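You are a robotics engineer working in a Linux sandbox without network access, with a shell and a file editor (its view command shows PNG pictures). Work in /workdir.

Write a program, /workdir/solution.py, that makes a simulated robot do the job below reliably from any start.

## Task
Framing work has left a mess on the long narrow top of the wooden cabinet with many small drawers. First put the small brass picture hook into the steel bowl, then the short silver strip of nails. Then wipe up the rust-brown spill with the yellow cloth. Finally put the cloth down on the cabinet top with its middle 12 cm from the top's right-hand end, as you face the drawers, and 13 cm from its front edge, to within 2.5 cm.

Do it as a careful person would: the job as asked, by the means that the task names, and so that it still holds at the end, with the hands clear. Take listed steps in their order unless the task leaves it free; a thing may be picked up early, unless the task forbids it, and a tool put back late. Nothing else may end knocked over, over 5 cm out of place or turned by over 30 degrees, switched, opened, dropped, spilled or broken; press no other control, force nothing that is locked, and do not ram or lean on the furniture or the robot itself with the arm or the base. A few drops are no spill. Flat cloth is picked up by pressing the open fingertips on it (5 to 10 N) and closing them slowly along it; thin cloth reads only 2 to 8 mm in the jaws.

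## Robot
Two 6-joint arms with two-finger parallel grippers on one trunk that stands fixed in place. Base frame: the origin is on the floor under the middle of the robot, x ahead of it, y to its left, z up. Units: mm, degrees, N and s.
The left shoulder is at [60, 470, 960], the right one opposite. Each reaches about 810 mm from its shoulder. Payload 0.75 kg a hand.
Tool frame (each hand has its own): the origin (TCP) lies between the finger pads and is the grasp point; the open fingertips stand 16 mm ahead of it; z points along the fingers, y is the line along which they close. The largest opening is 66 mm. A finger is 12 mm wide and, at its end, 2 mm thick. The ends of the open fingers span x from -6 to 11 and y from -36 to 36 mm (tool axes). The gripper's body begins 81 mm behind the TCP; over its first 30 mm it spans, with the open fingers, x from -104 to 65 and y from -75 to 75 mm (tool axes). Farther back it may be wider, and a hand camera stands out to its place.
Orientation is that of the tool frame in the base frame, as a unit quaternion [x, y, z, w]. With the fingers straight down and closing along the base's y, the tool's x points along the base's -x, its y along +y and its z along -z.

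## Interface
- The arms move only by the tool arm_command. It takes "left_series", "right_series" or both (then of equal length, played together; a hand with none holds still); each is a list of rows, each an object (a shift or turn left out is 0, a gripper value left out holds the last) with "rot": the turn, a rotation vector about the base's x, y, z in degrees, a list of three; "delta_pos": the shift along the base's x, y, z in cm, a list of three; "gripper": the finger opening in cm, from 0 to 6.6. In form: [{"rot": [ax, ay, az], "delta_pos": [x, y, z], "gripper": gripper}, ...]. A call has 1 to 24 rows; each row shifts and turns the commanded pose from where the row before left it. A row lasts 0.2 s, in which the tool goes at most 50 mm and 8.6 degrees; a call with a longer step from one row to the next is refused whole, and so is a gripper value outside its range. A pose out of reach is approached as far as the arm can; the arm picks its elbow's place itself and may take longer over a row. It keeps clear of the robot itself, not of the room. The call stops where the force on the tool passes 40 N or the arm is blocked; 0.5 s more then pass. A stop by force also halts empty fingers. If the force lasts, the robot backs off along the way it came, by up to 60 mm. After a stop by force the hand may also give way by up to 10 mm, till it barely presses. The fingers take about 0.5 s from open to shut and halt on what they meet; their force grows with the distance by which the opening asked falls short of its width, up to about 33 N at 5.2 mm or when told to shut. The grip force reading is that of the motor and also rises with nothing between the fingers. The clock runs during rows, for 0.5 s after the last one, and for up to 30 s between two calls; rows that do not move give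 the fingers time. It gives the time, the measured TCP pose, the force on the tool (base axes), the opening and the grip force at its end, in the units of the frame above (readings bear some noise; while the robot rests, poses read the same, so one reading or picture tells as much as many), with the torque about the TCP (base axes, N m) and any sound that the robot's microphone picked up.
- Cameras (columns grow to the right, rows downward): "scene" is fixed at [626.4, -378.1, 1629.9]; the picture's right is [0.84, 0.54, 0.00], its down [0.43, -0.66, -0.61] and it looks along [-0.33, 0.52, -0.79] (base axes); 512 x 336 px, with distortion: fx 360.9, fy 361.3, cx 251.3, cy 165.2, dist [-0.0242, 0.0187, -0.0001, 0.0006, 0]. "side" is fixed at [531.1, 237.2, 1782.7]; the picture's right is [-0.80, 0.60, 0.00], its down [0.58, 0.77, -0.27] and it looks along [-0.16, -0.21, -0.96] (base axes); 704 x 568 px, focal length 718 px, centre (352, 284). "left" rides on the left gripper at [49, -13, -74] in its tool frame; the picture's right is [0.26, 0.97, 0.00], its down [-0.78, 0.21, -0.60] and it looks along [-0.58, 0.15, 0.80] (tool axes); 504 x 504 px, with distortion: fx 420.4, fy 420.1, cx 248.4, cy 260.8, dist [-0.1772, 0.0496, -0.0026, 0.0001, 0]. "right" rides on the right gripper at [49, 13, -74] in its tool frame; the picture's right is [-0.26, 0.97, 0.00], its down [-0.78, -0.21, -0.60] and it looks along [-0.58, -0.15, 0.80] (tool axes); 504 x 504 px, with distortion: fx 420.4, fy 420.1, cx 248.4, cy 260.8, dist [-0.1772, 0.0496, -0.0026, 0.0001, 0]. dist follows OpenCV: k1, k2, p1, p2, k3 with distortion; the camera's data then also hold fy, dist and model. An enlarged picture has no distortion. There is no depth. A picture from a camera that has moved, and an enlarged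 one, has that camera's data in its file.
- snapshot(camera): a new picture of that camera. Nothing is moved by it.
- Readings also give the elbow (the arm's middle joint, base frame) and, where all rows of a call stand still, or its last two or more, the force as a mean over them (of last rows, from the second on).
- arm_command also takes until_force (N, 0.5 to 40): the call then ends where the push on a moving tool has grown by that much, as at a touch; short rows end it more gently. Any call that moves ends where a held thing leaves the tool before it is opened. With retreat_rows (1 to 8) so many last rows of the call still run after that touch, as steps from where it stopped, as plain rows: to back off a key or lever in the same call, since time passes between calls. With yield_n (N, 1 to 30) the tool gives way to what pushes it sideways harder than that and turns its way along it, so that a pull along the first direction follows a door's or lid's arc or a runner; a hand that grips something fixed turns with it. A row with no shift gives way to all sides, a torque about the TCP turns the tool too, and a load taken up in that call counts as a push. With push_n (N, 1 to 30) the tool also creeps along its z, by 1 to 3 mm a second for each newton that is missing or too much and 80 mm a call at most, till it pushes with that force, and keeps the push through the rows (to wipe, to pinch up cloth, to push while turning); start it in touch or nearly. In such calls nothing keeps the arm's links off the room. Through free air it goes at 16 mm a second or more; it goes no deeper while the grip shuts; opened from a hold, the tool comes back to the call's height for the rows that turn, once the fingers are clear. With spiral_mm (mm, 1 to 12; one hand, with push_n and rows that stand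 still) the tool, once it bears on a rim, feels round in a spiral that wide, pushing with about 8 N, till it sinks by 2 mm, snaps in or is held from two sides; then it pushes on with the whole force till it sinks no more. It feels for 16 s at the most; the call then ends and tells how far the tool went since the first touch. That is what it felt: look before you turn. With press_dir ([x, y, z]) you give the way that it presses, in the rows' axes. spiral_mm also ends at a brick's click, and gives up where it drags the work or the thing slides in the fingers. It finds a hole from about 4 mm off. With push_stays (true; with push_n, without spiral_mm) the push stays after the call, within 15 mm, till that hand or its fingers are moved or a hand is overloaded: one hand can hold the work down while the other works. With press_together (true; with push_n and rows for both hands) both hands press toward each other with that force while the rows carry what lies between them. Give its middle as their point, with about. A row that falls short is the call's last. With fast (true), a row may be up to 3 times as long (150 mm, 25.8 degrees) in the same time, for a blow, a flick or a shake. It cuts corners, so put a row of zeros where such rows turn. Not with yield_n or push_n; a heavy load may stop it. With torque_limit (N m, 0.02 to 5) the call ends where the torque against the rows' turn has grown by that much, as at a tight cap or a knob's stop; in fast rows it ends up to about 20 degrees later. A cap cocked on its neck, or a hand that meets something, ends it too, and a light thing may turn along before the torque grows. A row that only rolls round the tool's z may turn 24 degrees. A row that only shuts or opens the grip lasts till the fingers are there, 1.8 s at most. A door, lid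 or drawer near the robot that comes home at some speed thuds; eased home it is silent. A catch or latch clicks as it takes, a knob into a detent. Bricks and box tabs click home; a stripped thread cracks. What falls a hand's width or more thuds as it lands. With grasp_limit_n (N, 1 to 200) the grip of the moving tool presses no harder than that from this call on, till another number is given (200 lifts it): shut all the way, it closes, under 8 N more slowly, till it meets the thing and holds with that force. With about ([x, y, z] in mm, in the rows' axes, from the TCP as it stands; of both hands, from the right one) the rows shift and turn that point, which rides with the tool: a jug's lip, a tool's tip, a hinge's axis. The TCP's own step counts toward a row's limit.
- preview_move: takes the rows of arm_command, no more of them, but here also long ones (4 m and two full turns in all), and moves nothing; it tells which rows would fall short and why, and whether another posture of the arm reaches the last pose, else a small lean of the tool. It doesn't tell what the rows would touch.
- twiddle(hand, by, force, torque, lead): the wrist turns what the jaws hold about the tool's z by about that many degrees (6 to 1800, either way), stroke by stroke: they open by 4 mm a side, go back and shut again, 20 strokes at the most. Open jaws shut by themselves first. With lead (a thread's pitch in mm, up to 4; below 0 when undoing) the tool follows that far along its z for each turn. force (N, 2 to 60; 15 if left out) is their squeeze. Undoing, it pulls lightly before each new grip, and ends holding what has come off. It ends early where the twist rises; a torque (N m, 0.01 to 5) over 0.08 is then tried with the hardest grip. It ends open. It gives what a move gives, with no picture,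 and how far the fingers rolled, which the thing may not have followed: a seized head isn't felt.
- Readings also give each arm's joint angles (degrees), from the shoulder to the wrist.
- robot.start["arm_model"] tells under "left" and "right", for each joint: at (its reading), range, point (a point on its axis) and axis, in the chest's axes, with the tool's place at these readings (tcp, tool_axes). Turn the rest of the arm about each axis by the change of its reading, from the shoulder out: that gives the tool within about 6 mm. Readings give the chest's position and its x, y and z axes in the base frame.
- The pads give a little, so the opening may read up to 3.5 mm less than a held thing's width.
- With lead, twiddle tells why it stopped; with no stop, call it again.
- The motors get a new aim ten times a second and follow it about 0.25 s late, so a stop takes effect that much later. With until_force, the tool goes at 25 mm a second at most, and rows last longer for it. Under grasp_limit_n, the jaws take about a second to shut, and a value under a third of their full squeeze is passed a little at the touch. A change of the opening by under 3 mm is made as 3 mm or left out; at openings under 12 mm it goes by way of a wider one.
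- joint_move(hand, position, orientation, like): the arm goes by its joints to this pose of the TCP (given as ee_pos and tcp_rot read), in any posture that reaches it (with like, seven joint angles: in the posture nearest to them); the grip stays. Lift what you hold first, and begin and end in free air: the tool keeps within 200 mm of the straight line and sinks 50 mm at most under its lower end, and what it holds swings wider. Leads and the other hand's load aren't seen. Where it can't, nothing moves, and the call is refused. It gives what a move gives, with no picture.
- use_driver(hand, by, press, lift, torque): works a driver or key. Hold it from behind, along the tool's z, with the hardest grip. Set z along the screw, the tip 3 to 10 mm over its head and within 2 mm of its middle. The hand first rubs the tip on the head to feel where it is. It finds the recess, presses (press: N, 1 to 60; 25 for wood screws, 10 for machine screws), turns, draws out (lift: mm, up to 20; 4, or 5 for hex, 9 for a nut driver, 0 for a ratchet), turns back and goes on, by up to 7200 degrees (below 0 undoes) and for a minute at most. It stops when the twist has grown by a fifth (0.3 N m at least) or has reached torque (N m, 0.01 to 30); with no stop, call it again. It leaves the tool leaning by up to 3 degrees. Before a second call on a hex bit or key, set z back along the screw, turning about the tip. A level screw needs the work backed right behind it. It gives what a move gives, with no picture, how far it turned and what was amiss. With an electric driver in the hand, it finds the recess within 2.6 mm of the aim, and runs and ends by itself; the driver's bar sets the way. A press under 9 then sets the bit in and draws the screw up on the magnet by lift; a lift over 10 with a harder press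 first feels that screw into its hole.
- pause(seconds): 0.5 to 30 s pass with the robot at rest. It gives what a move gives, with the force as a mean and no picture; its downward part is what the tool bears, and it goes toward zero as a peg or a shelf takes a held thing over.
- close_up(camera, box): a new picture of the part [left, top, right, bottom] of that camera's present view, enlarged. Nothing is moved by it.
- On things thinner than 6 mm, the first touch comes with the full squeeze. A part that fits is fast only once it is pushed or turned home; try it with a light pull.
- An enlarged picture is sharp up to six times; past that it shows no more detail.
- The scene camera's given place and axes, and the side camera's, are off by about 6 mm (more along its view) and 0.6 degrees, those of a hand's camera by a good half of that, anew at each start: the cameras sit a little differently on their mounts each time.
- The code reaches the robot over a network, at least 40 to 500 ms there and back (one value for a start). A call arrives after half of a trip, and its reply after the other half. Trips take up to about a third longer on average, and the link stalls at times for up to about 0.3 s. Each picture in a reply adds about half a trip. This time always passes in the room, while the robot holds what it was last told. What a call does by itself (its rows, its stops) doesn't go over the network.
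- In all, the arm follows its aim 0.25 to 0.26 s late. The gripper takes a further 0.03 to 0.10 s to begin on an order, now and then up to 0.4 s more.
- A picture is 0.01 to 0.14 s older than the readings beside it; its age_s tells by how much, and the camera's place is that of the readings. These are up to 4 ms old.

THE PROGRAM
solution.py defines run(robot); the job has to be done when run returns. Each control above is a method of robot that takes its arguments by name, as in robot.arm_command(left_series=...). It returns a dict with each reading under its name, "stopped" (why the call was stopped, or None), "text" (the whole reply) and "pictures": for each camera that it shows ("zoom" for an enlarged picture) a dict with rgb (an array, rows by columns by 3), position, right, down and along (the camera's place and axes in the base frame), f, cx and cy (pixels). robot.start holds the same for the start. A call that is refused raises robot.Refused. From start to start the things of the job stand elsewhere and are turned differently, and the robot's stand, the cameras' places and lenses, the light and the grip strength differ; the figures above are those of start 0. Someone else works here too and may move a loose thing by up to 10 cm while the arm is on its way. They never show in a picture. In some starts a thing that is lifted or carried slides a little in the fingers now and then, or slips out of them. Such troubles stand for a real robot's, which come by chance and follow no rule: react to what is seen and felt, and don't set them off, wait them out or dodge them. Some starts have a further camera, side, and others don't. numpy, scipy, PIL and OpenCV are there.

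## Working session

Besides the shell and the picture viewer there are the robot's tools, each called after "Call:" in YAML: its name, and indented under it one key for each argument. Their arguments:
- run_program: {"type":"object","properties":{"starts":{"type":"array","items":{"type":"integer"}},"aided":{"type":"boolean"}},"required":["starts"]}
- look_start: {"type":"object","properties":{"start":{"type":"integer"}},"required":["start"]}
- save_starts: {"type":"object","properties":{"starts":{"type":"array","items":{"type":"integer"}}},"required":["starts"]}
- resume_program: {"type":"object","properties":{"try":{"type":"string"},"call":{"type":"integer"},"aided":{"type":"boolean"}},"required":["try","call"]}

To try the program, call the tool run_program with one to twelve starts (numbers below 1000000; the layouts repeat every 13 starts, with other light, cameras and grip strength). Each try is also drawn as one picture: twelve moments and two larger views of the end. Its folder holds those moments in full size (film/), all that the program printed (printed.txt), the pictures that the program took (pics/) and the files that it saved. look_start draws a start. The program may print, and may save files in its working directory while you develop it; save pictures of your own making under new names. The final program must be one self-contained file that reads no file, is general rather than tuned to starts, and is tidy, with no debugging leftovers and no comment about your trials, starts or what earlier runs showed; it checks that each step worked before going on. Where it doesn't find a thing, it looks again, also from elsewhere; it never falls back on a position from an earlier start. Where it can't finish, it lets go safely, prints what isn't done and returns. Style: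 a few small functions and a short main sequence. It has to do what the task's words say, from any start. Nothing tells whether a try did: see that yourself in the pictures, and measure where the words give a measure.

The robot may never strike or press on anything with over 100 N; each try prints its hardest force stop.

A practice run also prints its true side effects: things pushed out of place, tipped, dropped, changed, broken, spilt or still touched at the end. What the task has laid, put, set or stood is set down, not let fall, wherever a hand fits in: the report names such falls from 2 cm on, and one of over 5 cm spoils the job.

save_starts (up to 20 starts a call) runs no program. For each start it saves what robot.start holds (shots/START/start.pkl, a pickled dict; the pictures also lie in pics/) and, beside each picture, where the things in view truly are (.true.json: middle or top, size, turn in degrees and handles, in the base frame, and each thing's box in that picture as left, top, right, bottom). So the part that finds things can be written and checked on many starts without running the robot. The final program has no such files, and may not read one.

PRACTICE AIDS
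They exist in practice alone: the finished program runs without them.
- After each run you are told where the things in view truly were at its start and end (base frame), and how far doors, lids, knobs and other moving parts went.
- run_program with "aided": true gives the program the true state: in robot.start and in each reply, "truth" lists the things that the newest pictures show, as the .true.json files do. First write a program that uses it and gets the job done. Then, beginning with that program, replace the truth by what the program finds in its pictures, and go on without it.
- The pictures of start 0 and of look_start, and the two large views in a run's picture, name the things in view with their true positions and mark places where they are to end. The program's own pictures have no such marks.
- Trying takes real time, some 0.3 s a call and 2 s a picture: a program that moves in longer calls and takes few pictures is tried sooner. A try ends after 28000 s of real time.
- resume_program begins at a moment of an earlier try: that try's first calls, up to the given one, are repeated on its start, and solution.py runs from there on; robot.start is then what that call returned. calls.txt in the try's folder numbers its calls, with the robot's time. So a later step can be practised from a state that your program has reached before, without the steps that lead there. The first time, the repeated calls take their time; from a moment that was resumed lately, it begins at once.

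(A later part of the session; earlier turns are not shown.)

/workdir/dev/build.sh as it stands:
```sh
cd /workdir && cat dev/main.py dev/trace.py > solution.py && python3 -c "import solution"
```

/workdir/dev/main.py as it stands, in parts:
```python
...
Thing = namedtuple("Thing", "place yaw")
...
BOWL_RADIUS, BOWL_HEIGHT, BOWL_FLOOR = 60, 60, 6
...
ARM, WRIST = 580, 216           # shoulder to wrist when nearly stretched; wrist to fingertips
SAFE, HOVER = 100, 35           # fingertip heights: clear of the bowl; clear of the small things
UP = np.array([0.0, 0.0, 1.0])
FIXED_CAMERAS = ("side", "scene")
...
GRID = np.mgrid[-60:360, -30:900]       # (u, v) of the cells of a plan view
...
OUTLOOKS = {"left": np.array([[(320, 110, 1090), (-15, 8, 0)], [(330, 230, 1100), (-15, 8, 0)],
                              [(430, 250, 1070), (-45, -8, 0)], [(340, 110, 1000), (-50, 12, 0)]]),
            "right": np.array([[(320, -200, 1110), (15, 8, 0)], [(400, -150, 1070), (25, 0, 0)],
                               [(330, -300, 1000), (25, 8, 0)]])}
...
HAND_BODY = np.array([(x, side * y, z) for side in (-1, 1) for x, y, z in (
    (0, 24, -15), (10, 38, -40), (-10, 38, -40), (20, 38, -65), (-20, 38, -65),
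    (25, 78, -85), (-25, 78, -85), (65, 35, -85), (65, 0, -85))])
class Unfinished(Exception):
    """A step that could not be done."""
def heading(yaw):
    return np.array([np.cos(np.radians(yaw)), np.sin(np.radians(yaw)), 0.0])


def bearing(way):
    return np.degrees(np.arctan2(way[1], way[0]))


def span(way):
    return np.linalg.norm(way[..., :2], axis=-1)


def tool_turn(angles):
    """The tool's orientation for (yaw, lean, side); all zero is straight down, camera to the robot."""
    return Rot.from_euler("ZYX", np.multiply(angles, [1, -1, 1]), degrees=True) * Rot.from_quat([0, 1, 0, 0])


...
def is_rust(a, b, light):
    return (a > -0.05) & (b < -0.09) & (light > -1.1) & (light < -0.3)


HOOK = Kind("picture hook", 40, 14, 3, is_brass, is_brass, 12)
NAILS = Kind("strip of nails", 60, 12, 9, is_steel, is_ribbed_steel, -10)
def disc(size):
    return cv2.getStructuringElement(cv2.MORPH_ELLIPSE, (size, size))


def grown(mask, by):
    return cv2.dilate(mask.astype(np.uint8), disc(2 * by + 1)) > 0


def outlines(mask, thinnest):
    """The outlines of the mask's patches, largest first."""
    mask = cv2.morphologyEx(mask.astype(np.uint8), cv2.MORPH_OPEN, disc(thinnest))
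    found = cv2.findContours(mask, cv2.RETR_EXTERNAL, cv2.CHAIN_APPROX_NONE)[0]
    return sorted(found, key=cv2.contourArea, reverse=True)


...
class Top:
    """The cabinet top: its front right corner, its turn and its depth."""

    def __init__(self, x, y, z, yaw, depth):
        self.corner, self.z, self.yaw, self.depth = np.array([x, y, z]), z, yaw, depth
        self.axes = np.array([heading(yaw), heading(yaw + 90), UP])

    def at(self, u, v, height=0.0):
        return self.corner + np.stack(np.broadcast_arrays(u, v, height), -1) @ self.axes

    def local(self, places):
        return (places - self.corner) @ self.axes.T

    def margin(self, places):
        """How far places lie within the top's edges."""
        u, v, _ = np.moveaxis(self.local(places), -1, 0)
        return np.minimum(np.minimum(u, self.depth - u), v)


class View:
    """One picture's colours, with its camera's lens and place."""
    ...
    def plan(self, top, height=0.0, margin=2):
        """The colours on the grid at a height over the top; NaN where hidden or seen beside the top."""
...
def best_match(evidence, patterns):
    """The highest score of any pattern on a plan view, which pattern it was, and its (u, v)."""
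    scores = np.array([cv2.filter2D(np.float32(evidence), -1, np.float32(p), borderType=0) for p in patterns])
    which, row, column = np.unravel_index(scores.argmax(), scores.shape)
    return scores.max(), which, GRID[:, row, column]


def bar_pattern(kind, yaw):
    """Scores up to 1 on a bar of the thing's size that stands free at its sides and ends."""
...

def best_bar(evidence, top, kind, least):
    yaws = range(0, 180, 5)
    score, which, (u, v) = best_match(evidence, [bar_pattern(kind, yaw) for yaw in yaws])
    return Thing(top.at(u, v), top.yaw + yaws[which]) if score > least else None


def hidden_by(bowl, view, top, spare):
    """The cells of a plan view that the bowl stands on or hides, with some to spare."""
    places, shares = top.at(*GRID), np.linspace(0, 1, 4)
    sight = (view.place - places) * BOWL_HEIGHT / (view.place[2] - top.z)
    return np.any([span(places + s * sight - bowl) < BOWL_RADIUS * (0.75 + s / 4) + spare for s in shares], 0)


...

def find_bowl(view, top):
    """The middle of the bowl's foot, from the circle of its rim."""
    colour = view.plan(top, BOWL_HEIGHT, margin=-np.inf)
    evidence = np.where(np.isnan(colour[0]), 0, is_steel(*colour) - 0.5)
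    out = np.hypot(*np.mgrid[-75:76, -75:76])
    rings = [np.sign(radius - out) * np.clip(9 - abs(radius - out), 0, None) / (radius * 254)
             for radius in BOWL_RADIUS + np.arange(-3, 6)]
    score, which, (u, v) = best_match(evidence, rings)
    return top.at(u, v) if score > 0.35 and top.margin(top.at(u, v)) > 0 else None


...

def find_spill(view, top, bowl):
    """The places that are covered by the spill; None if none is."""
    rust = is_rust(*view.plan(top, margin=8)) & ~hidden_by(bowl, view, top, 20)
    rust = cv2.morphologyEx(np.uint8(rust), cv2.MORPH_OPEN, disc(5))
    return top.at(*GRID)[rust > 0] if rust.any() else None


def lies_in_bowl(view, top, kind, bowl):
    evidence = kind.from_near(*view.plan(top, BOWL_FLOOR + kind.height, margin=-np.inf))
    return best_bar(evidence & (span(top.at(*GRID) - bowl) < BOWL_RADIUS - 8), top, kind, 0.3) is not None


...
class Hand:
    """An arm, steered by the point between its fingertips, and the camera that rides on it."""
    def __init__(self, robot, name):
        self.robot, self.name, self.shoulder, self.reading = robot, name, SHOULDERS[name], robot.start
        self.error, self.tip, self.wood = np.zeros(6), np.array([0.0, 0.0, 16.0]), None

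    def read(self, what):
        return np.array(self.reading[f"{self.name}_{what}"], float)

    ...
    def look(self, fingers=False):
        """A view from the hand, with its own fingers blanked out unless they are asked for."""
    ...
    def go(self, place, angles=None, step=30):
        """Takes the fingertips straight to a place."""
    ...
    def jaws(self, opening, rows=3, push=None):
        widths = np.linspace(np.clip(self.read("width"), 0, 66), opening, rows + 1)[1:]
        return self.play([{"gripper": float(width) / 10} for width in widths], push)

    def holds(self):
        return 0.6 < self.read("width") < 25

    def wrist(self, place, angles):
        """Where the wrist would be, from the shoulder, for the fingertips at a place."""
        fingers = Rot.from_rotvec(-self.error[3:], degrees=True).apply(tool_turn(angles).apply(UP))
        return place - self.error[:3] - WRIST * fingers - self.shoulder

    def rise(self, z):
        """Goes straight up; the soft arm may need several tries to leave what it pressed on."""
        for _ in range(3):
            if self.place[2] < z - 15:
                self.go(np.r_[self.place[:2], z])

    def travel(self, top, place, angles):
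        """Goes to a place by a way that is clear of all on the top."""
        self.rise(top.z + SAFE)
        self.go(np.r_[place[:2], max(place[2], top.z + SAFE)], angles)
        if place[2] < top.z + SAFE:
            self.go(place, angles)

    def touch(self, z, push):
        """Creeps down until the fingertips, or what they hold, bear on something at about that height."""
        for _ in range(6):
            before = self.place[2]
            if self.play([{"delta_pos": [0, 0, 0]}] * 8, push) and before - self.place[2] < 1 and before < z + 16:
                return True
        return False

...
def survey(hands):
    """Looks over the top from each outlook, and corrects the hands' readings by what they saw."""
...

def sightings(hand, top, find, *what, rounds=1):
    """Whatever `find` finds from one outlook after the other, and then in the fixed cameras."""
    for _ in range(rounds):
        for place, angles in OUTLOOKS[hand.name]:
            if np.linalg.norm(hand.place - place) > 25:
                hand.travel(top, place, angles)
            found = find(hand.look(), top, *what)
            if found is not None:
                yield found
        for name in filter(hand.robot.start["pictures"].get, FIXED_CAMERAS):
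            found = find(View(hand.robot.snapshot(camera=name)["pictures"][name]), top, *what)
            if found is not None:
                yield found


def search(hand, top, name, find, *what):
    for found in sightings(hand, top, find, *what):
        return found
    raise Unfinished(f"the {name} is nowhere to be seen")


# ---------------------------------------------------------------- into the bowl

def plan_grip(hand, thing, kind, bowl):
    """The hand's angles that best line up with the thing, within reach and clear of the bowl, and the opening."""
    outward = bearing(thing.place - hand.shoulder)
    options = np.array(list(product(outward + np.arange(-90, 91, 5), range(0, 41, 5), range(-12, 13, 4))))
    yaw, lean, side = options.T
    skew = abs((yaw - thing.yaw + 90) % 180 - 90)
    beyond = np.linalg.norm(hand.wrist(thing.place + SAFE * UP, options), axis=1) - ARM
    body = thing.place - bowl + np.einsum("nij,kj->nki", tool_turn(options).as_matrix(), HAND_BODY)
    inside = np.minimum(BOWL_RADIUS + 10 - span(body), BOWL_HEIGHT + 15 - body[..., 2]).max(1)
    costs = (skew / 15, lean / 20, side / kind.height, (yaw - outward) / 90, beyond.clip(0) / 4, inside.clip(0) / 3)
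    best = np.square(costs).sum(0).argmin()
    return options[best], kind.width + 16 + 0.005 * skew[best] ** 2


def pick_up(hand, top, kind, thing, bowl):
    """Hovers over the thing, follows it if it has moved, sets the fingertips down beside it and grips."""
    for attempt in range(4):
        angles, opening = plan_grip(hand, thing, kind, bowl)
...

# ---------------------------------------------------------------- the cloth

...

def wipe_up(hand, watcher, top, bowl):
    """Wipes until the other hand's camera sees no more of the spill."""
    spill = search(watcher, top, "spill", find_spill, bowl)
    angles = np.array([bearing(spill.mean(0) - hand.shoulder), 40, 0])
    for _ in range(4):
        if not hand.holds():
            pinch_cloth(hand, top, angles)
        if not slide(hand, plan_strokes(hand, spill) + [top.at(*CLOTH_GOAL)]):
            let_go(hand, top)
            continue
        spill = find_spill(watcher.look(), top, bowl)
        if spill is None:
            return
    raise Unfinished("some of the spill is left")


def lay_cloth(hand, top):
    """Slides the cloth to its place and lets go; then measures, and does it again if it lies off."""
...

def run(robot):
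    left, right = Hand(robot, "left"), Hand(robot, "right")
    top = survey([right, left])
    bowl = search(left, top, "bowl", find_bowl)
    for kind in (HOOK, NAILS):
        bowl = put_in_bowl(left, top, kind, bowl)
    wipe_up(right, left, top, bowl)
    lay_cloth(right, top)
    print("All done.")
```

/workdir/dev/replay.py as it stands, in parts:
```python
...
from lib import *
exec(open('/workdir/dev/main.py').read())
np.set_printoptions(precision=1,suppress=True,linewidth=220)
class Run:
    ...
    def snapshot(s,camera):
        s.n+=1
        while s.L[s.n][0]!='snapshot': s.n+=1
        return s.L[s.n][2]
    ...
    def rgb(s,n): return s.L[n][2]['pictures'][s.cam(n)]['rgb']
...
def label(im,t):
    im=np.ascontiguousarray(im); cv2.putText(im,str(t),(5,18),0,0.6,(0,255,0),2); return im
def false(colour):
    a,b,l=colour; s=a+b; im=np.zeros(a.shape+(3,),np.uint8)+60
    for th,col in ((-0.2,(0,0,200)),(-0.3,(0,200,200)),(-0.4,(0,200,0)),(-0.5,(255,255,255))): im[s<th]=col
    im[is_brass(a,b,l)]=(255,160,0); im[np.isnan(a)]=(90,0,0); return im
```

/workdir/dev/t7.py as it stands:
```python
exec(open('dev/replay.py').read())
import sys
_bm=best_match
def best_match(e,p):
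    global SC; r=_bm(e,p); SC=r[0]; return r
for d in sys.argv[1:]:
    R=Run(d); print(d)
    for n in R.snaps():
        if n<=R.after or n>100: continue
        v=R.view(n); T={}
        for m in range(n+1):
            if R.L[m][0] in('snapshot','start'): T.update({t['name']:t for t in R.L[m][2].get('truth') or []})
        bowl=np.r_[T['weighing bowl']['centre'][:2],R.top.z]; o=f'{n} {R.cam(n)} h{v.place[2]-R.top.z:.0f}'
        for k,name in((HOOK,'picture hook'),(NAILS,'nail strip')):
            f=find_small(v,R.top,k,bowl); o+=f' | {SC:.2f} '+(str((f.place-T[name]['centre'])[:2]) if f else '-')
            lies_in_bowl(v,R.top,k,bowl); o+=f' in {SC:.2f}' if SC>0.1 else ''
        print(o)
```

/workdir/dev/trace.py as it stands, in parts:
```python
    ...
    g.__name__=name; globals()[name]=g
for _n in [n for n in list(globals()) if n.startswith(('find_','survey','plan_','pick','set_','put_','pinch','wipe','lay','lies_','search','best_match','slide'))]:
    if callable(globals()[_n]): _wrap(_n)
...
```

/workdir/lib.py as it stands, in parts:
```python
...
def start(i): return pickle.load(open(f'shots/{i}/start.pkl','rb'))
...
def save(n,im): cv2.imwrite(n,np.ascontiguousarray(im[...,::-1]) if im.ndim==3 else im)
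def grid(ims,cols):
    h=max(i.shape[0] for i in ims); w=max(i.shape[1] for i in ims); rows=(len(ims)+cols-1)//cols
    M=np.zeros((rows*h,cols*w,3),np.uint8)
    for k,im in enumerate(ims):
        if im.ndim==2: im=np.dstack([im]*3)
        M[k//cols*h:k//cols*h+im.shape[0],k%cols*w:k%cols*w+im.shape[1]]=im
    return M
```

```bash
cd /workdir && python3 - <<'E'
s=open('dev/main.py').read()
def rep(a,b):
    global s
    assert s.count(a)==1,(s.count(a),a)
    s=s.replace(a,b)
def block(a,b,new):
    global s
    i=s.index(a); j=s.index(b,i) if b else len(s); s=s[:i]+new+s[j:]
rep('''    """The cabinet top: its front right corner, its turn and its depth."""
''','''    """The cabinet top: its front right corner, its turn, its depth, and where the bowl was last seen."""
''')
rep('''        self.axes = np.array([heading(yaw), heading(yaw + 90), UP])
''','''        self.axes = np.array([heading(yaw), heading(yaw + 90), UP])
        self.bowl = None
''')
block('def best_bar','def find_bowl','''def best_bar(evidence, top, kind):
    yaws = range(0, 180, 5)
    score, which, (u, v) = best_match(evidence, [bar_pattern(kind, yaw) for yaw in yaws])
    return Thing(top.at(u, v), top.yaw + yaws[which]) if score > 0.4 else None


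def clear_of_bowl(view, top, spare):
    """The cells of a plan view that the bowl neither stands on nor hides, with some to spare."""
    places = top.at(*GRID)
    sight = (view.place - places) * BOWL_HEIGHT / (view.place[2] - top.z)
    return np.all([span(places + share * sight - top.bowl) > BOWL_RADIUS * (3 + share) / 4 + spare
                   for share in np.linspace(0, 1, 4)], 0)


def find_small(view, top, kind):
    """The thing on the top. From afar, where no detail shows, long things like tongs are ruled out by size."""
    colour, free = view.plan(top, kind.height), clear_of_bowl(view, top, 8)
    if view.place[2] < top.z + 160:
        return best_bar(kind.from_near(*colour) & free, top, kind)
    evidence = kind.from_afar(*colour) & free
    for outline in outlines(evidence, 5):
        if cv2.minEnclosingCircle(outline)[1] > 45:
            evidence &= ~grown(cv2.fillPoly(np.zeros(free.shape, np.uint8), [outline], 1), 3)
    return best_bar(evidence, top, kind)


''')
rep('def find_spill(view, top, bowl):','def find_spill(view, top):')
rep('& ~hidden_by(bowl, view, top, 20)','& clear_of_bowl(view, top, 20)')
rep('def lies_in_bowl(view, top, kind, bowl):','def lies_in_bowl(view, top, kind):')
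rep('''(span(top.at(*GRID) - bowl) < BOWL_RADIUS - 8), top, kind, 0.3)''','''(span(top.at(*GRID) - top.bowl) < BOWL_RADIUS - 8), top, kind)''')
rep('''        self.error, self.tip, self.wood = np.zeros(6), np.array([0.0, 0.0, 16.0]), None
''','''        self.error, self.tip = np.zeros(6), np.array([0.0, 0.0, 16.0])
        self.wood = self.last_touch = None
''')
rep('''before < z + 16:
                return True''','''before < z + 16:
                self.last_touch = self.place, self.angles
                return True''')
block('def sightings','# ---------------------------------------------------------------- the cloth','''def sightings(hand, top, find, *what, rounds=1):
    """Whatever `find` finds from one outlook after the other, and then in the fixed cameras."""
    for _ in range(rounds):
        for place, angles in OUTLOOKS[hand.name]:
            if np.linalg.norm(hand.place - place) > 25:
                hand.travel(top, place, angles)
            found = find(hand.look(), top, *what)
            if found is not None:
                yield found
        for name in filter(hand.robot.start["pictures"].get, FIXED_CAMERAS):
            found = find(View(hand.robot.snapshot(camera=name)["pictures"][name]), top, *what)
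            if found is not None:
                yield found


def search(hand, top, name, find):
    for found in sightings(hand, top, find):
        return found
    raise Unfinished(f"the {name} is nowhere to be seen")


# ---------------------------------------------------------------- into the bowl

def plan_grip(hand, top, kind, thing):
    """The hand's angles that best line up with the thing, within reach and clear of the bowl, and the opening."""
    outward = bearing(thing.place - hand.shoulder)
    options = np.array(list(product(outward + np.arange(-90, 91, 5), range(0, 41, 5), range(-12, 13, 4))))
    yaw, lean, side = options.T
    skew = abs((yaw - thing.yaw + 90) % 180 - 90)
    beyond = np.linalg.norm(hand.wrist(thing.place + SAFE * UP, options), axis=1) - ARM
    body = thing.place - top.bowl + np.einsum("nij,kj->nki", tool_turn(options).as_matrix(), HAND_BODY)
    inside = np.minimum(BOWL_RADIUS + 10 - span(body), BOWL_HEIGHT + 15 - body[..., 2]).max(1)
    costs = (skew / 15, lean / 20, side / kind.height, (yaw - outward) / 90, beyond.clip(0) / 4, inside.clip(0) / 3)
    best = np.square(costs).sum(0).argmin()
    return options[best], kind.width + 16 + 0.005 * skew[best] ** 2


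def pick_up(hand, top, kind, thing):
    """Hovers over the thing, follows it if it has moved, sets the fingertips down beside it and grips."""
    for attempt in range(4):
        angles, opening = plan_grip(hand, top, kind, thing)
        hand.travel(top, thing.place + HOVER * UP - 12 * heading(angles[0]), angles)
        hand.jaws(opening + 4 * attempt)
        guess, thing = thing, find_small(hand.look(), top, kind)
        if thing is None:
            return False
        if span(thing.place - guess.place) > 20 or abs(np.sin(np.radians(thing.yaw - guess.yaw))) > 0.3:
            continue
        hand.go(thing.place + HOVER / 2 * UP, angles)
        hand.go(thing.place, angles)
        if not hand.touch(top.z, 5):
            continue
        thing = find_small(hand.look(), top, kind) or thing
        along, across = [abs((thing.place - hand.place) @ heading(angles[0] + turn)) for turn in (0, 90)]
        if along < kind.length / 3 and across < (hand.read("width") - kind.width) / 2 + 1:
            hand.jaws(0, rows=6)
            hand.rise(top.z + HOVER)
            if hand.holds():
                return True
    return False


def plan_bowl_angles(hand, top):
    """Angles with which the hand reaches over and into the bowl, leaning little."""
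    angles = np.array([bearing(top.bowl - hand.shoulder), np.clip(hand.angles[1], 0, 12), 0])
    while angles[1] < 25 and np.linalg.norm(hand.wrist(top.bowl + SAFE * UP, angles)) > ARM + 10:
        angles[1] += 1
    return angles


def look_into_bowl(hand, top):
    """Hovers over the bowl, follows it if it has moved, and gives the view from there."""
    for _ in range(4):
        angles = plan_bowl_angles(hand, top)
        hand.travel(top, top.bowl + (SAFE + 10) * UP - 25 * heading(angles[0]), angles)
        view = hand.look()
        guess, seen = top.bowl, find_bowl(view, top)
        top.bowl = search(hand, top, "bowl", find_bowl) if seen is None else seen
        if seen is not None and span(seen - guess) < 20:
            return view
    raise Unfinished("the bowl couldn't be seen from above")


def set_in_bowl(hand, top, kind):
    """Carries the held thing over the bowl and sets it on its floor; tells whether it stayed in the grip."""
    for _ in range(3):
        look_into_bowl(hand, top)
        angles = plan_bowl_angles(hand, top)
        seat = top.bowl + kind.seat * heading(angles[0] + 90) + 0.4 * angles[1] * heading(angles[0])
        if hand.holds():
            hand.travel(top, seat + (BOWL_HEIGHT + 10) * UP, angles)
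        if hand.holds():
            hand.go(seat + (BOWL_FLOOR + 8) * UP, angles, step=15)
        if not hand.holds() or hand.touch(top.z + BOWL_FLOOR, 4):
            held = hand.holds()
            hand.jaws(kind.width + 9)
            return held
    raise Unfinished("the bowl's floor wasn't felt")


def put_in_bowl(hand, top, kind):
    """Puts the thing in, and again whenever it isn't seen there but on the top."""
    set_down = False
    for thing in sightings(hand, top, find_small, kind, rounds=3):
        if pick_up(hand, top, kind, thing):
            set_down = set_in_bowl(hand, top, kind)
            if lies_in_bowl(look_into_bowl(hand, top), top, kind):
                hand.jaws(66)
                return
        hand.rise(top.z + SAFE)
        hand.jaws(66)
    if not (set_down or lies_in_bowl(look_into_bowl(hand, top), top, kind)):
        raise Unfinished(f"the {kind.name} couldn't be found or held")


''')
rep('def wipe_up(hand, watcher, top, bowl):','def wipe_up(hand, watcher, top):')
rep('find_spill, bowl)','find_spill)')
rep('find_spill(watcher.look(), top, bowl)','find_spill(watcher.look(), top)')
block('def run(robot)',None,'''def stand_clear(hand, top):
    """Sets down whatever the hand still holds, where it last touched the top, and goes up."""
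    if hand.holds() and hand.last_touch:
        if hand.place[2] > top.z + 20:
            hand.travel(top, hand.last_touch[0] + 10 * UP, hand.last_touch[1])
            hand.touch(top.z, 4)
        hand.jaws(30, rows=6, push=4)
    hand.rise(top.z + SAFE)


def run(robot):
    left, right, top = Hand(robot, "left"), Hand(robot, "right"), None
    steps = [("put the picture hook into the bowl", lambda: put_in_bowl(left, top, HOOK)),
             ("put the strip of nails into the bowl", lambda: put_in_bowl(left, top, NAILS)),
             ("wipe up the spill", lambda: wipe_up(right, left, top)),
             ("put the cloth in its place", lambda: lay_cloth(right, top))]
    try:
        top = survey([right, left])
        top.bowl = search(left, top, "bowl", find_bowl)
        while steps:
            steps[0][1]()
            del steps[0]
        print("All done.")
    except (Unfinished, robot.Refused) as trouble:
        print(f"Stopped: {trouble}. Not done:", "; ".join(name for name, _ in steps))
        for hand in (left, right) if top else ():
            stand_clear(hand, top)
''')
open('dev/main.py','w').write(s)
t=open('dev/t7.py').read()
t=t.replace("bowl=np.r_","R.top.bowl=np.r_").replace(",k,bowl)",",k)")
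open('dev/t7.py','w').write(t)
t=open('dev/trace.py').read()
t=t.replace("'search',","'search','look_','stand',")
open('dev/trace.py','w').write(t)
E
python3 dev/t7.py 009_start0 009_start6 | grep 'h3'; sh dev/build.sh
```

```text
23 left h317 | 0.86 [0.4 2.9] | 0.83 [0.5 3.2]
24 left h317 | 0.86 [0.4 2.9] | 0.83 [0.5 3.2]
33 left h334 | 0.80 [0.9 6. ] | 0.38 -
61 left h326 | 0.00 - in 0.40 | 0.83 [0.5 3.2]
89 left h330 | 0.00 - in 0.77 | 0.69 [-47.5 161.4] in 0.10
23 left h320 | 0.85 [0.5 1.1] | 0.02 -
25 left h320 | 0.85 [2.5 4.1] | 0.64 [ 85.2 522.6]
27 left h323 | 0.82 [1.5 0.1] | 0.47 [ 62.7 422.5]
55 left h321 | 0.19 - in 0.56 | 0.38 -
63 left h318 | 0.25 - in 0.70 | 0.57 [ 58.5 457.5]
89 left h320 | 0.03 - in 0.74 | 0.46 [ 60.6 446.5]
```

```bash
cd /workdir && cat > dev/t6.py <<'E'
exec(open('dev/replay.py').read())
ims=[]
for d,ns in (('009_start6',(25,27,63)),('009_start0',(89,33,61))):
    R=Run(d)
    for n in ns:
        v=R.view(n); ims+=[label(cv2.resize(R.rgb(n),(300,300)),n),false(v.plan(R.top,9))[40:340,530:930]]
save('v/a.png',grid(ims,4))
E
python3 dev/t6.py
```

```text
(no output)
```

View /workdir/v/a.png

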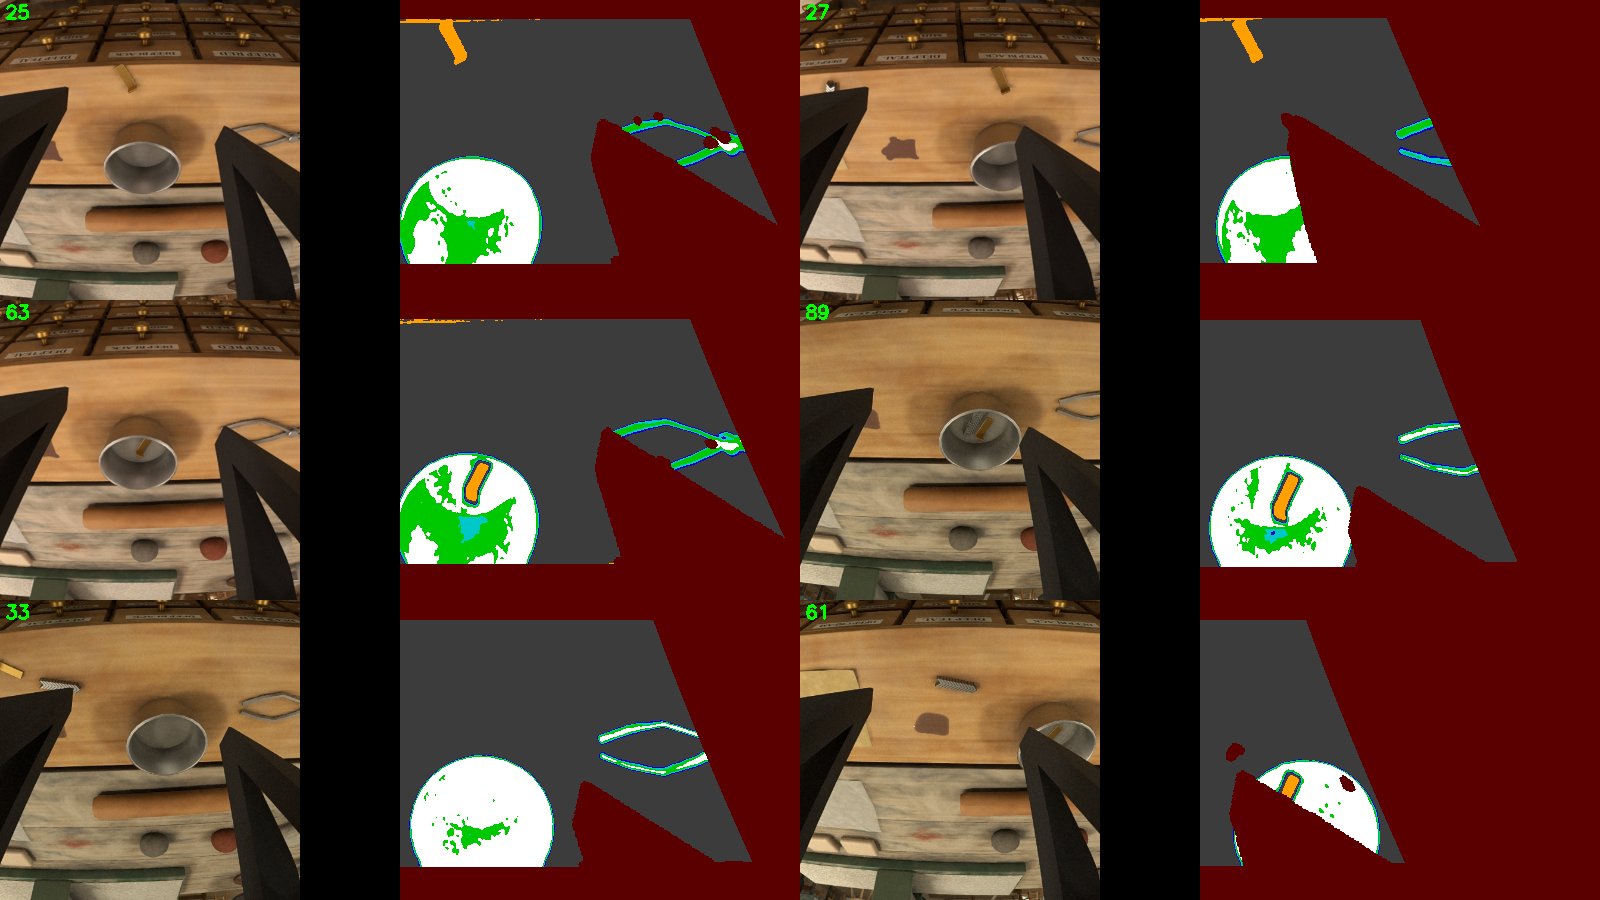

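```bash
cd /workdir && cat > dev/ed.py <<'E'
P='/workdir/dev/main.py'
s=open(P).read()
def rep(a,b):
    global s
    assert s.count(a)==1,(s.count(a),a)
    s=s.replace(a,b)
def block(a,b,new):
    global s
    i=s.index(a); j=s.index(b,i) if b else len(s); s=s[:i]+new+s[j:]
def done(): open(P,'w').write(s)
E
python3 - <<'E'
exec(open('/workdir/dev/ed.py').read())
block('def find_small','def find_bowl','''def find_small(view, top, kind):
    """The thing on the top. From afar, where no detail shows, only what is small and seen whole counts."""
    colour, free = view.plan(top, kind.height), clear_of_bowl(view, top, 8)
    if view.place[2] < top.z + 160:
        return best_bar(kind.from_near(*colour) & free, top, kind)
    evidence = kind.from_afar(*colour) & free
    unseen = np.isnan(colour[0]) & (top.margin(top.at(*GRID)) > 20)
    _, patch, boxes, _ = cv2.connectedComponentsWithStats(opened(evidence | grown(unseen, 2), 5))
    return best_bar(evidence & (span(boxes[patch, 2:4]) < 100), top, kind)


''')
rep('''def outlines(mask, thinnest):
    """The outlines of the mask's patches, largest first."""
    mask = cv2.morphologyEx(mask.astype(np.uint8), cv2.MORPH_OPEN, disc(thinnest))
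    found = cv2.findContours(mask, cv2.RETR_EXTERNAL''','''def opened(mask, thinnest):
    return cv2.morphologyEx(mask.astype(np.uint8), cv2.MORPH_OPEN, disc(thinnest))


def outlines(mask, thinnest):
    """The outlines of the mask's patches, largest first."""
    found = cv2.findContours(opened(mask, thinnest), cv2.RETR_EXTERNAL''')
rep('''    rust = is_rust(*view.plan(top, margin=8)) & clear_of_bowl(view, top, 20)
    rust = cv2.morphologyEx(np.uint8(rust), cv2.MORPH_OPEN, disc(5))
''','''    rust = opened(is_rust(*view.plan(top, margin=8)) & clear_of_bowl(view, top, 20), 5)
''')
done()
E
python3 dev/t7.py 009_start0 009_start6 | grep 'h3'; sh dev/build.sh
```

```text
23 left h317 | 0.86 [0.4 2.9] | 0.82 [0.5 3.2]
24 left h317 | 0.86 [-0.6  2.8] | 0.81 [0.5 3.2]
33 left h334 | 0.00 - | 0.00 -
61 left h326 | 0.00 - in 0.40 | 0.83 [0.5 3.2]
89 left h330 | 0.00 - in 0.77 | 0.00 - in 0.10
23 left h320 | 0.85 [1.5 2.1] | 0.00 -
25 left h320 | 0.88 [2.5 4.1] | 0.00 -
27 left h323 | 0.85 [1.5 0.1] | 0.00 -
55 left h321 | 0.00 - in 0.56 | 0.00 -
63 left h318 | 0.07 - in 0.70 | 0.00 -
89 left h320 | 0.00 - in 0.74 | 0.04 -
```

Call:
run_program:
  starts: [0,6,1,3]
  aided: true

```text
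start 0: the program ran to its end; ended at 242 s after 136 calls; force stops 0; side effects: none; picture: runs/010_start0/film.png
truly, at the start (base frame, mm): picture hook middle [386.0, 118.0, 865.0], turned -131.0 degrees; weighing bowl middle [523.0, 264.0, 888.0], turned -70.0 degrees; nail strip middle [441.0, 110.0, 863.0], turned 78.0 degrees; chamois cloth middle [493.0, -123.0, 859.0], its own corners [[415.0, -40.0, 864.0], [410.0, -196.0, 859.0], [567.0, -204.0, 860.0], [572.0, -46.0, 859.0]], 100% lying open; glaze library top top [490.0, 500.0, 858.0], turned -90.0 degrees; deep teal drawer middle [447.0, 105.0, 780.0], slid to 0.0 (shut 0.0, open 172.0); deep black drawer middle [447.0, 263.0, 780.0], slid to 0.0 (shut 0.0, open 172.0); deep cream drawer middle [447.0, -53.0, 780.0], slid to 0.0 (shut 0.0, open 172.0); deep grey drawer middle [447.0, -211.0, 780.0], slid to 0.0 (shut 0.0, open 172.0); deep red drawer middle [447.0, 421.0, 780.0], slid to 0.0 (shut 0.0, open 172.0); mid teal drawer middle [447.0, 105.0, 687.0], slid to 0.0 (shut 0.0, open 172.0)
truly, at the end (base frame, mm): picture hook middle [530.0, 278.0, 871.0], turned -28.0 degrees; weighing bowl middle [522.0, 261.0, 888.0], turned -70.0 degrees; nail strip middle [518.0, 255.0, 869.0], turned 155.0 degrees; chamois cloth middle [491.0, -167.0, 868.0], its own corners [[421.0, -137.0, 866.0], [401.0, -207.0, 867.0], [541.0, -246.0, 859.0], [559.0, -91.0, 859.0]], 74% lying open; glaze library top top [490.0, 500.0, 858.0], turned -90.0 degrees; deep grey drawer middle [447.0, -211.0, 780.0], slid to 0.0 (shut 0.0, open 172.0); mid grey drawer middle [447.0, -211.0, 687.0], slid to 0.0 (shut 0.0, open 172.0); deep cream drawer middle [447.0, -53.0, 780.0], slid to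 0.0 (shut 0.0, open 172.0); deep teal drawer middle [447.0, 105.0, 780.0], slid to 0.0 (shut 0.0, open 172.0); deep black drawer middle [447.0, 263.0, 780.0], slid to 0.0 (shut 0.0, open 172.0); mid cream drawer middle [447.0, -53.0, 687.0], slid to 0.0 (shut 0.0, open 172.0); soft grey drawer middle [447.0, -211.0, 594.0], slid to 0.0 (shut 0.0, open 172.0); mid teal drawer middle [447.0, 105.0, 687.0], slid to 0.0 (shut 0.0, open 172.0)
truly, parts that move: deep teal drawer slides from 0 (shut) to 172 (open) mm: 0 at the start, 0 to 0 on the way, 0 at the end; deep black drawer slides from 0 (shut) to 172 (open) mm: 0 at the start, 0 to 0 on the way, 0 at the end; deep cream drawer slides from 0 (shut) to 172 (open) mm: 0 at the start, 0 to 0 on the way, 0 at the end; deep grey drawer slides from 0 (shut) to 172 (open) mm: 0 at the start, 0 to 0 on the way, 0 at the end; deep red drawer slides from 0 (shut) to 172 (open) mm: 0 at the start, 0 to 0 on the way, 0 at the end; mid teal drawer slides from 0 (shut) to 172 (open) mm: 0 at the start, 0 to 0 on the way, 0 at the end; mid grey drawer slides from 0 (shut) to 172 (open) mm: 0 at the start, 0 to 0 on the way, 0 at the end; mid cream drawer slides from 0 (shut) to 172 (open) mm: 0 at the start, 0 to 0 on the way, 0 at the end
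All done.

start 6: the program ran to its end; ended at 217 s after 125 calls; force stops 0; side effects: none; picture: runs/010_start6/film.png
truly, at the start (base frame, mm): picture hook middle [427.0, 187.0, 865.0], turned 27.0 degrees; weighing bowl middle [559.0, 206.0, 888.0], turned 121.0 degrees; nail strip middle [452.0, -72.0, 863.0], turned -22.0 degrees; chamois cloth middle [543.0, -173.0, 859.0], its own corners [[465.0, -90.0, 864.0], [460.0, -246.0, 859.0], [617.0, -254.0, 860.0], [622.0, -96.0, 859.0]], 100% lying open; glaze library top top [540.0, 450.0, 858.0], turned -90.0 degrees; deep cream drawer middle [497.0, -103.0, 780.0], slid to 0.0 (shut 0.0, open 172.0); deep grey drawer middle [497.0, -261.0, 780.0], slid to 0.0 (shut 0.0, open 172.0); deep teal drawer middle [497.0, 55.0, 780.0], slid to 0.0 (shut 0.0, open 172.0); deep black drawer middle [497.0, 213.0, 780.0], slid to 0.0 (shut 0.0, open 172.0)
truly, at the end (base frame, mm): picture hook middle [552.0, 212.0, 871.0], turned -29.0 degrees; weighing bowl middle [552.0, 201.0, 888.0], turned 121.0 degrees; nail strip middle [537.0, 195.0, 869.0], turned -27.0 degrees; chamois cloth middle [532.0, -230.0, 863.0], its own corners [[457.0, -155.0, 864.0], [444.0, -291.0, 866.0], [594.0, -315.0, 860.0], [613.0, -159.0, 859.0]], 95% lying open; glaze library top top [540.0, 450.0, 858.0], turned -90.0 degrees; deep teal drawer middle [497.0, 55.0, 780.0], slid to 0.0 (shut 0.0, open 172.0); deep black drawer middle [497.0, 213.0, 780.0], slid to 0.0 (shut 0.0, open 172.0); deep grey drawer middle [497.0, -261.0, 780.0], slid to 0.0 (shut 0.0, open 172.0); deep cream drawer middle [497.0, -103.0, 780.0], slid to 0.0 (shut 0.0, open 172.0)
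truly, parts that move: deep cream drawer slides from 0 (shut) to 172 (open) mm: 0 at the start, 0 to 0 on the way, 0 at the end; deep grey drawer slides from 0 (shut) to 172 (open) mm: 0 at the start, 0 to 0 on the way, 0 at the end; deep teal drawer slides from 0 (shut) to 172 (open) mm: 0 at the start, 0 to 0 on the way, 0 at the end; deep black drawer slides from 0 (shut) to 172 (open) mm: 0 at the start, 0 to 0 on the way, 0 at the end; mid grey drawer slides from 0 (shut) to 172 (open) mm: 0 at the start, 0 to 0 on the way, 0 at the end; mid cream drawer slides from 0 (shut) to 172 (open) mm: 0 at the start, 0 to 0 on the way, 0 at the end; mid teal drawer slides from 0 (shut) to 172 (open) mm: 0 at the start, 0 to 0 on the way, 0 at the end; mid black drawer slides from 0 (shut) to 172 (open) mm: 0 at the start, 0 to 0 on the way, 0 at the end
All done.

start 1: the program ran to its end; ended at 255 s after 158 calls; force stops 0; side effects: none; picture: runs/010_start1/film.png
truly, at the start (base frame, mm): picture hook middle [473.0, 122.0, 865.0], turned 140.0 degrees; weighing bowl middle [577.0, 275.0, 888.0], turned 91.0 degrees; nail strip middle [423.0, 54.0, 863.0], turned -111.0 degrees; chamois cloth middle [543.0, -123.0, 859.0], its own corners [[465.0, -40.0, 864.0], [460.0, -196.0, 859.0], [617.0, -204.0, 860.0], [622.0, -46.0, 859.0]], 100% lying open; glaze library top top [540.0, 500.0, 858.0], turned -90.0 degrees; brayer roller middle [540.0, 850.0, 878.0], turned to 0.3 degrees (shut 0.0, open 360.0); deep white drawer middle [497.0, 737.0, 780.0], slid to 0.0 (shut 0.0, open 172.0); narrow ink brayer middle [540.0, 924.0, 870.0], turned -90.0 degrees; deep brown drawer middle [497.0, 895.0, 780.0], slid to 0.0 (shut 0.0, open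 172.0); dipping tongs middle [538.0, 524.0, 862.0], turned -90.0 degrees; dipping tongs leg middle [541.0, 521.0, 862.0], turned to 0.0 degrees (shut 0.0, open 40.0); deep yellow drawer middle [497.0, 579.0, 780.0], slid to 0.0 (shut 0.0, open 172.0); deep cream drawer middle [497.0, -53.0, 780.0], slid to 0.0 (shut 0.0, open 172.0); deep grey drawer middle [497.0, -211.0, 780.0], slid to 0.0 (shut 0.0, open 172.0); deep teal drawer middle [497.0, 105.0, 780.0], slid to 0.0 (shut 0.0, open 172.0)
truly, at the end (base frame, mm): picture hook middle [589.0, 286.0, 871.0], turned 144.0 degrees; weighing bowl middle [570.0, 270.0, 888.0], turned 91.0 degrees; nail strip middle [579.0, 260.0, 869.0], turned -21.0 degrees; chamois cloth middle [536.0, -174.0, 865.0], its own corners [[452.0, -130.0, 862.0], [457.0, -240.0, 867.0], [605.0, -247.0, 859.0], [603.0, -91.0, 859.0]], 85% lying open; glaze library top top [540.0, 500.0, 858.0], turned -90.0 degrees; deep teal drawer middle [497.0, 105.0, 780.0], slid to 0.0 (shut 0.0, open 172.0); deep grey drawer middle [497.0, -211.0, 780.0], slid to 0.0 (shut 0.0, open 172.0); deep cream drawer middle [497.0, -53.0, 780.0], slid to 0.0 (shut 0.0, open 172.0); deep black drawer middle [497.0, 263.0, 780.0], slid to 0.0 (shut 0.0, open 172.0)
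truly, parts that move: brayer roller turns from 0 (shut) to 360 (open) degrees: 0.3 at the start, 0.3 to 0.3 on the way, 0.3 at the end; deep white drawer slides from 0 (shut) to 172 (open) mm: 0 at the start, 0 to 0 on the way, 0 at the end; deep brown drawer slides from 0 (shut) to 172 (open) mm: 0 at the start, 0 to 0 on the way, 0 at the end; dipping tongs leg turns from 0 (shut) to 40 (open) degrees: 0 at the start, 0 to 0 on the way, 0 at the end; deep yellow drawer slides from 0 (shut) to 172 (open) mm: 0 at the start, 0 to 0 on the way, 0 at the end; deep cream drawer slides from 0 (shut) to 172 (open) mm: 0 at the start, 0 to 0 on the way, 0 at the end; deep grey drawer slides from 0 (shut) to 172 (open) mm: 0 at the start, 0 to 0 on the way, 0 at the end; deep teal drawer slides from 0 (shut) to 172 (open) mm: 0 at the start, 0 to 0 on the way, 0 at the end
All done.

start 3: the program ran to its end; ended at 267 s after 147 calls; force stops 1, the hardest at 40 N; side effects: none; picture: runs/010_start3/film.png
truly, at the start (base frame, mm): picture hook middle [465.0, 173.0, 865.0], turned 0.0 degrees; weighing bowl middle [476.0, 282.0, 888.0], turned -44.0 degrees; nail strip middle [481.0, 12.0, 863.0], turned -57.0 degrees; chamois cloth middle [543.0, -123.0, 859.0], its own corners [[465.0, -40.0, 864.0], [460.0, -196.0, 859.0], [617.0, -204.0, 860.0], [622.0, -47.0, 859.0]], 100% lying open; glaze library top top [540.0, 500.0, 858.0], turned -90.0 degrees; deep teal drawer middle [497.0, 105.0, 780.0], slid to 0.0 (shut 0.0, open 172.0); deep black drawer middle [497.0, 263.0, 780.0], slid to 0.0 (shut 0.0, open 172.0); deep cream drawer middle [497.0, -53.0, 780.0], slid to 0.0 (shut 0.0, open 172.0); deep grey drawer middle [497.0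, -211.0, 780.0], slid to 0.0 (shut 0.0, open 172.0)
truly, at the end (base frame, mm): picture hook middle [482.0, 297.0, 871.0], turned -22.0 degrees; weighing bowl middle [472.0, 282.0, 888.0], turned -44.0 degrees; nail strip middle [466.0, 271.0, 869.0], turned -28.0 degrees; chamois cloth middle [529.0, -159.0, 866.0], its own corners [[454.0, -116.0, 862.0], [440.0, -211.0, 859.0], [590.0, -238.0, 860.0], [601.0, -82.0, 860.0]], 82% lying open; glaze library top top [540.0, 500.0, 858.0], turned -90.0 degrees; deep teal drawer middle [497.0, 105.0, 780.0], slid to 0.0 (shut 0.0, open 172.0); deep grey drawer middle [497.0, -211.0, 780.0], slid to 0.0 (shut 0.0, open 172.0); deep black drawer middle [497.0, 263.0, 780.0], slid to 0.0 (shut 0.0, open 172.0); deep cream drawer middle [497.0, -53.0, 780.0], slid to 0.0 (shut 0.0, open 172.0)
truly, parts that move: deep teal drawer slides from 0 (shut) to 172 (open) mm: 0 at the start, 0 to 0 on the way, 0 at the end; deep black drawer slides from 0 (shut) to 172 (open) mm: 0 at the start, 0 to 0 on the way, 0 at the end; deep cream drawer slides from 0 (shut) to 172 (open) mm: 0 at the start, 0 to 0 on the way, 0 at the end; deep grey drawer slides from 0 (shut) to 172 (open) mm: 0 at the start, 0 to 0 on the way, 0 at the end; mid grey drawer slides from 0 (shut) to 172 (open) mm: 0 at the start, 0 to 0 on the way, 0 at the end; mid cream drawer slides from 0 (shut) to 172 (open) mm: 0 at the start, 0 to 0 on the way, 0 at the end; mid teal drawer slides from 0 (shut) to 172 (open) mm: 0 at the start, 0 to 0 on the way, 0 at the end; mid black drawer slides from 0 (shut) to 172 (open) mm: 0 at the start, 0 to 0 on the way, 0 at the end
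All done.
```

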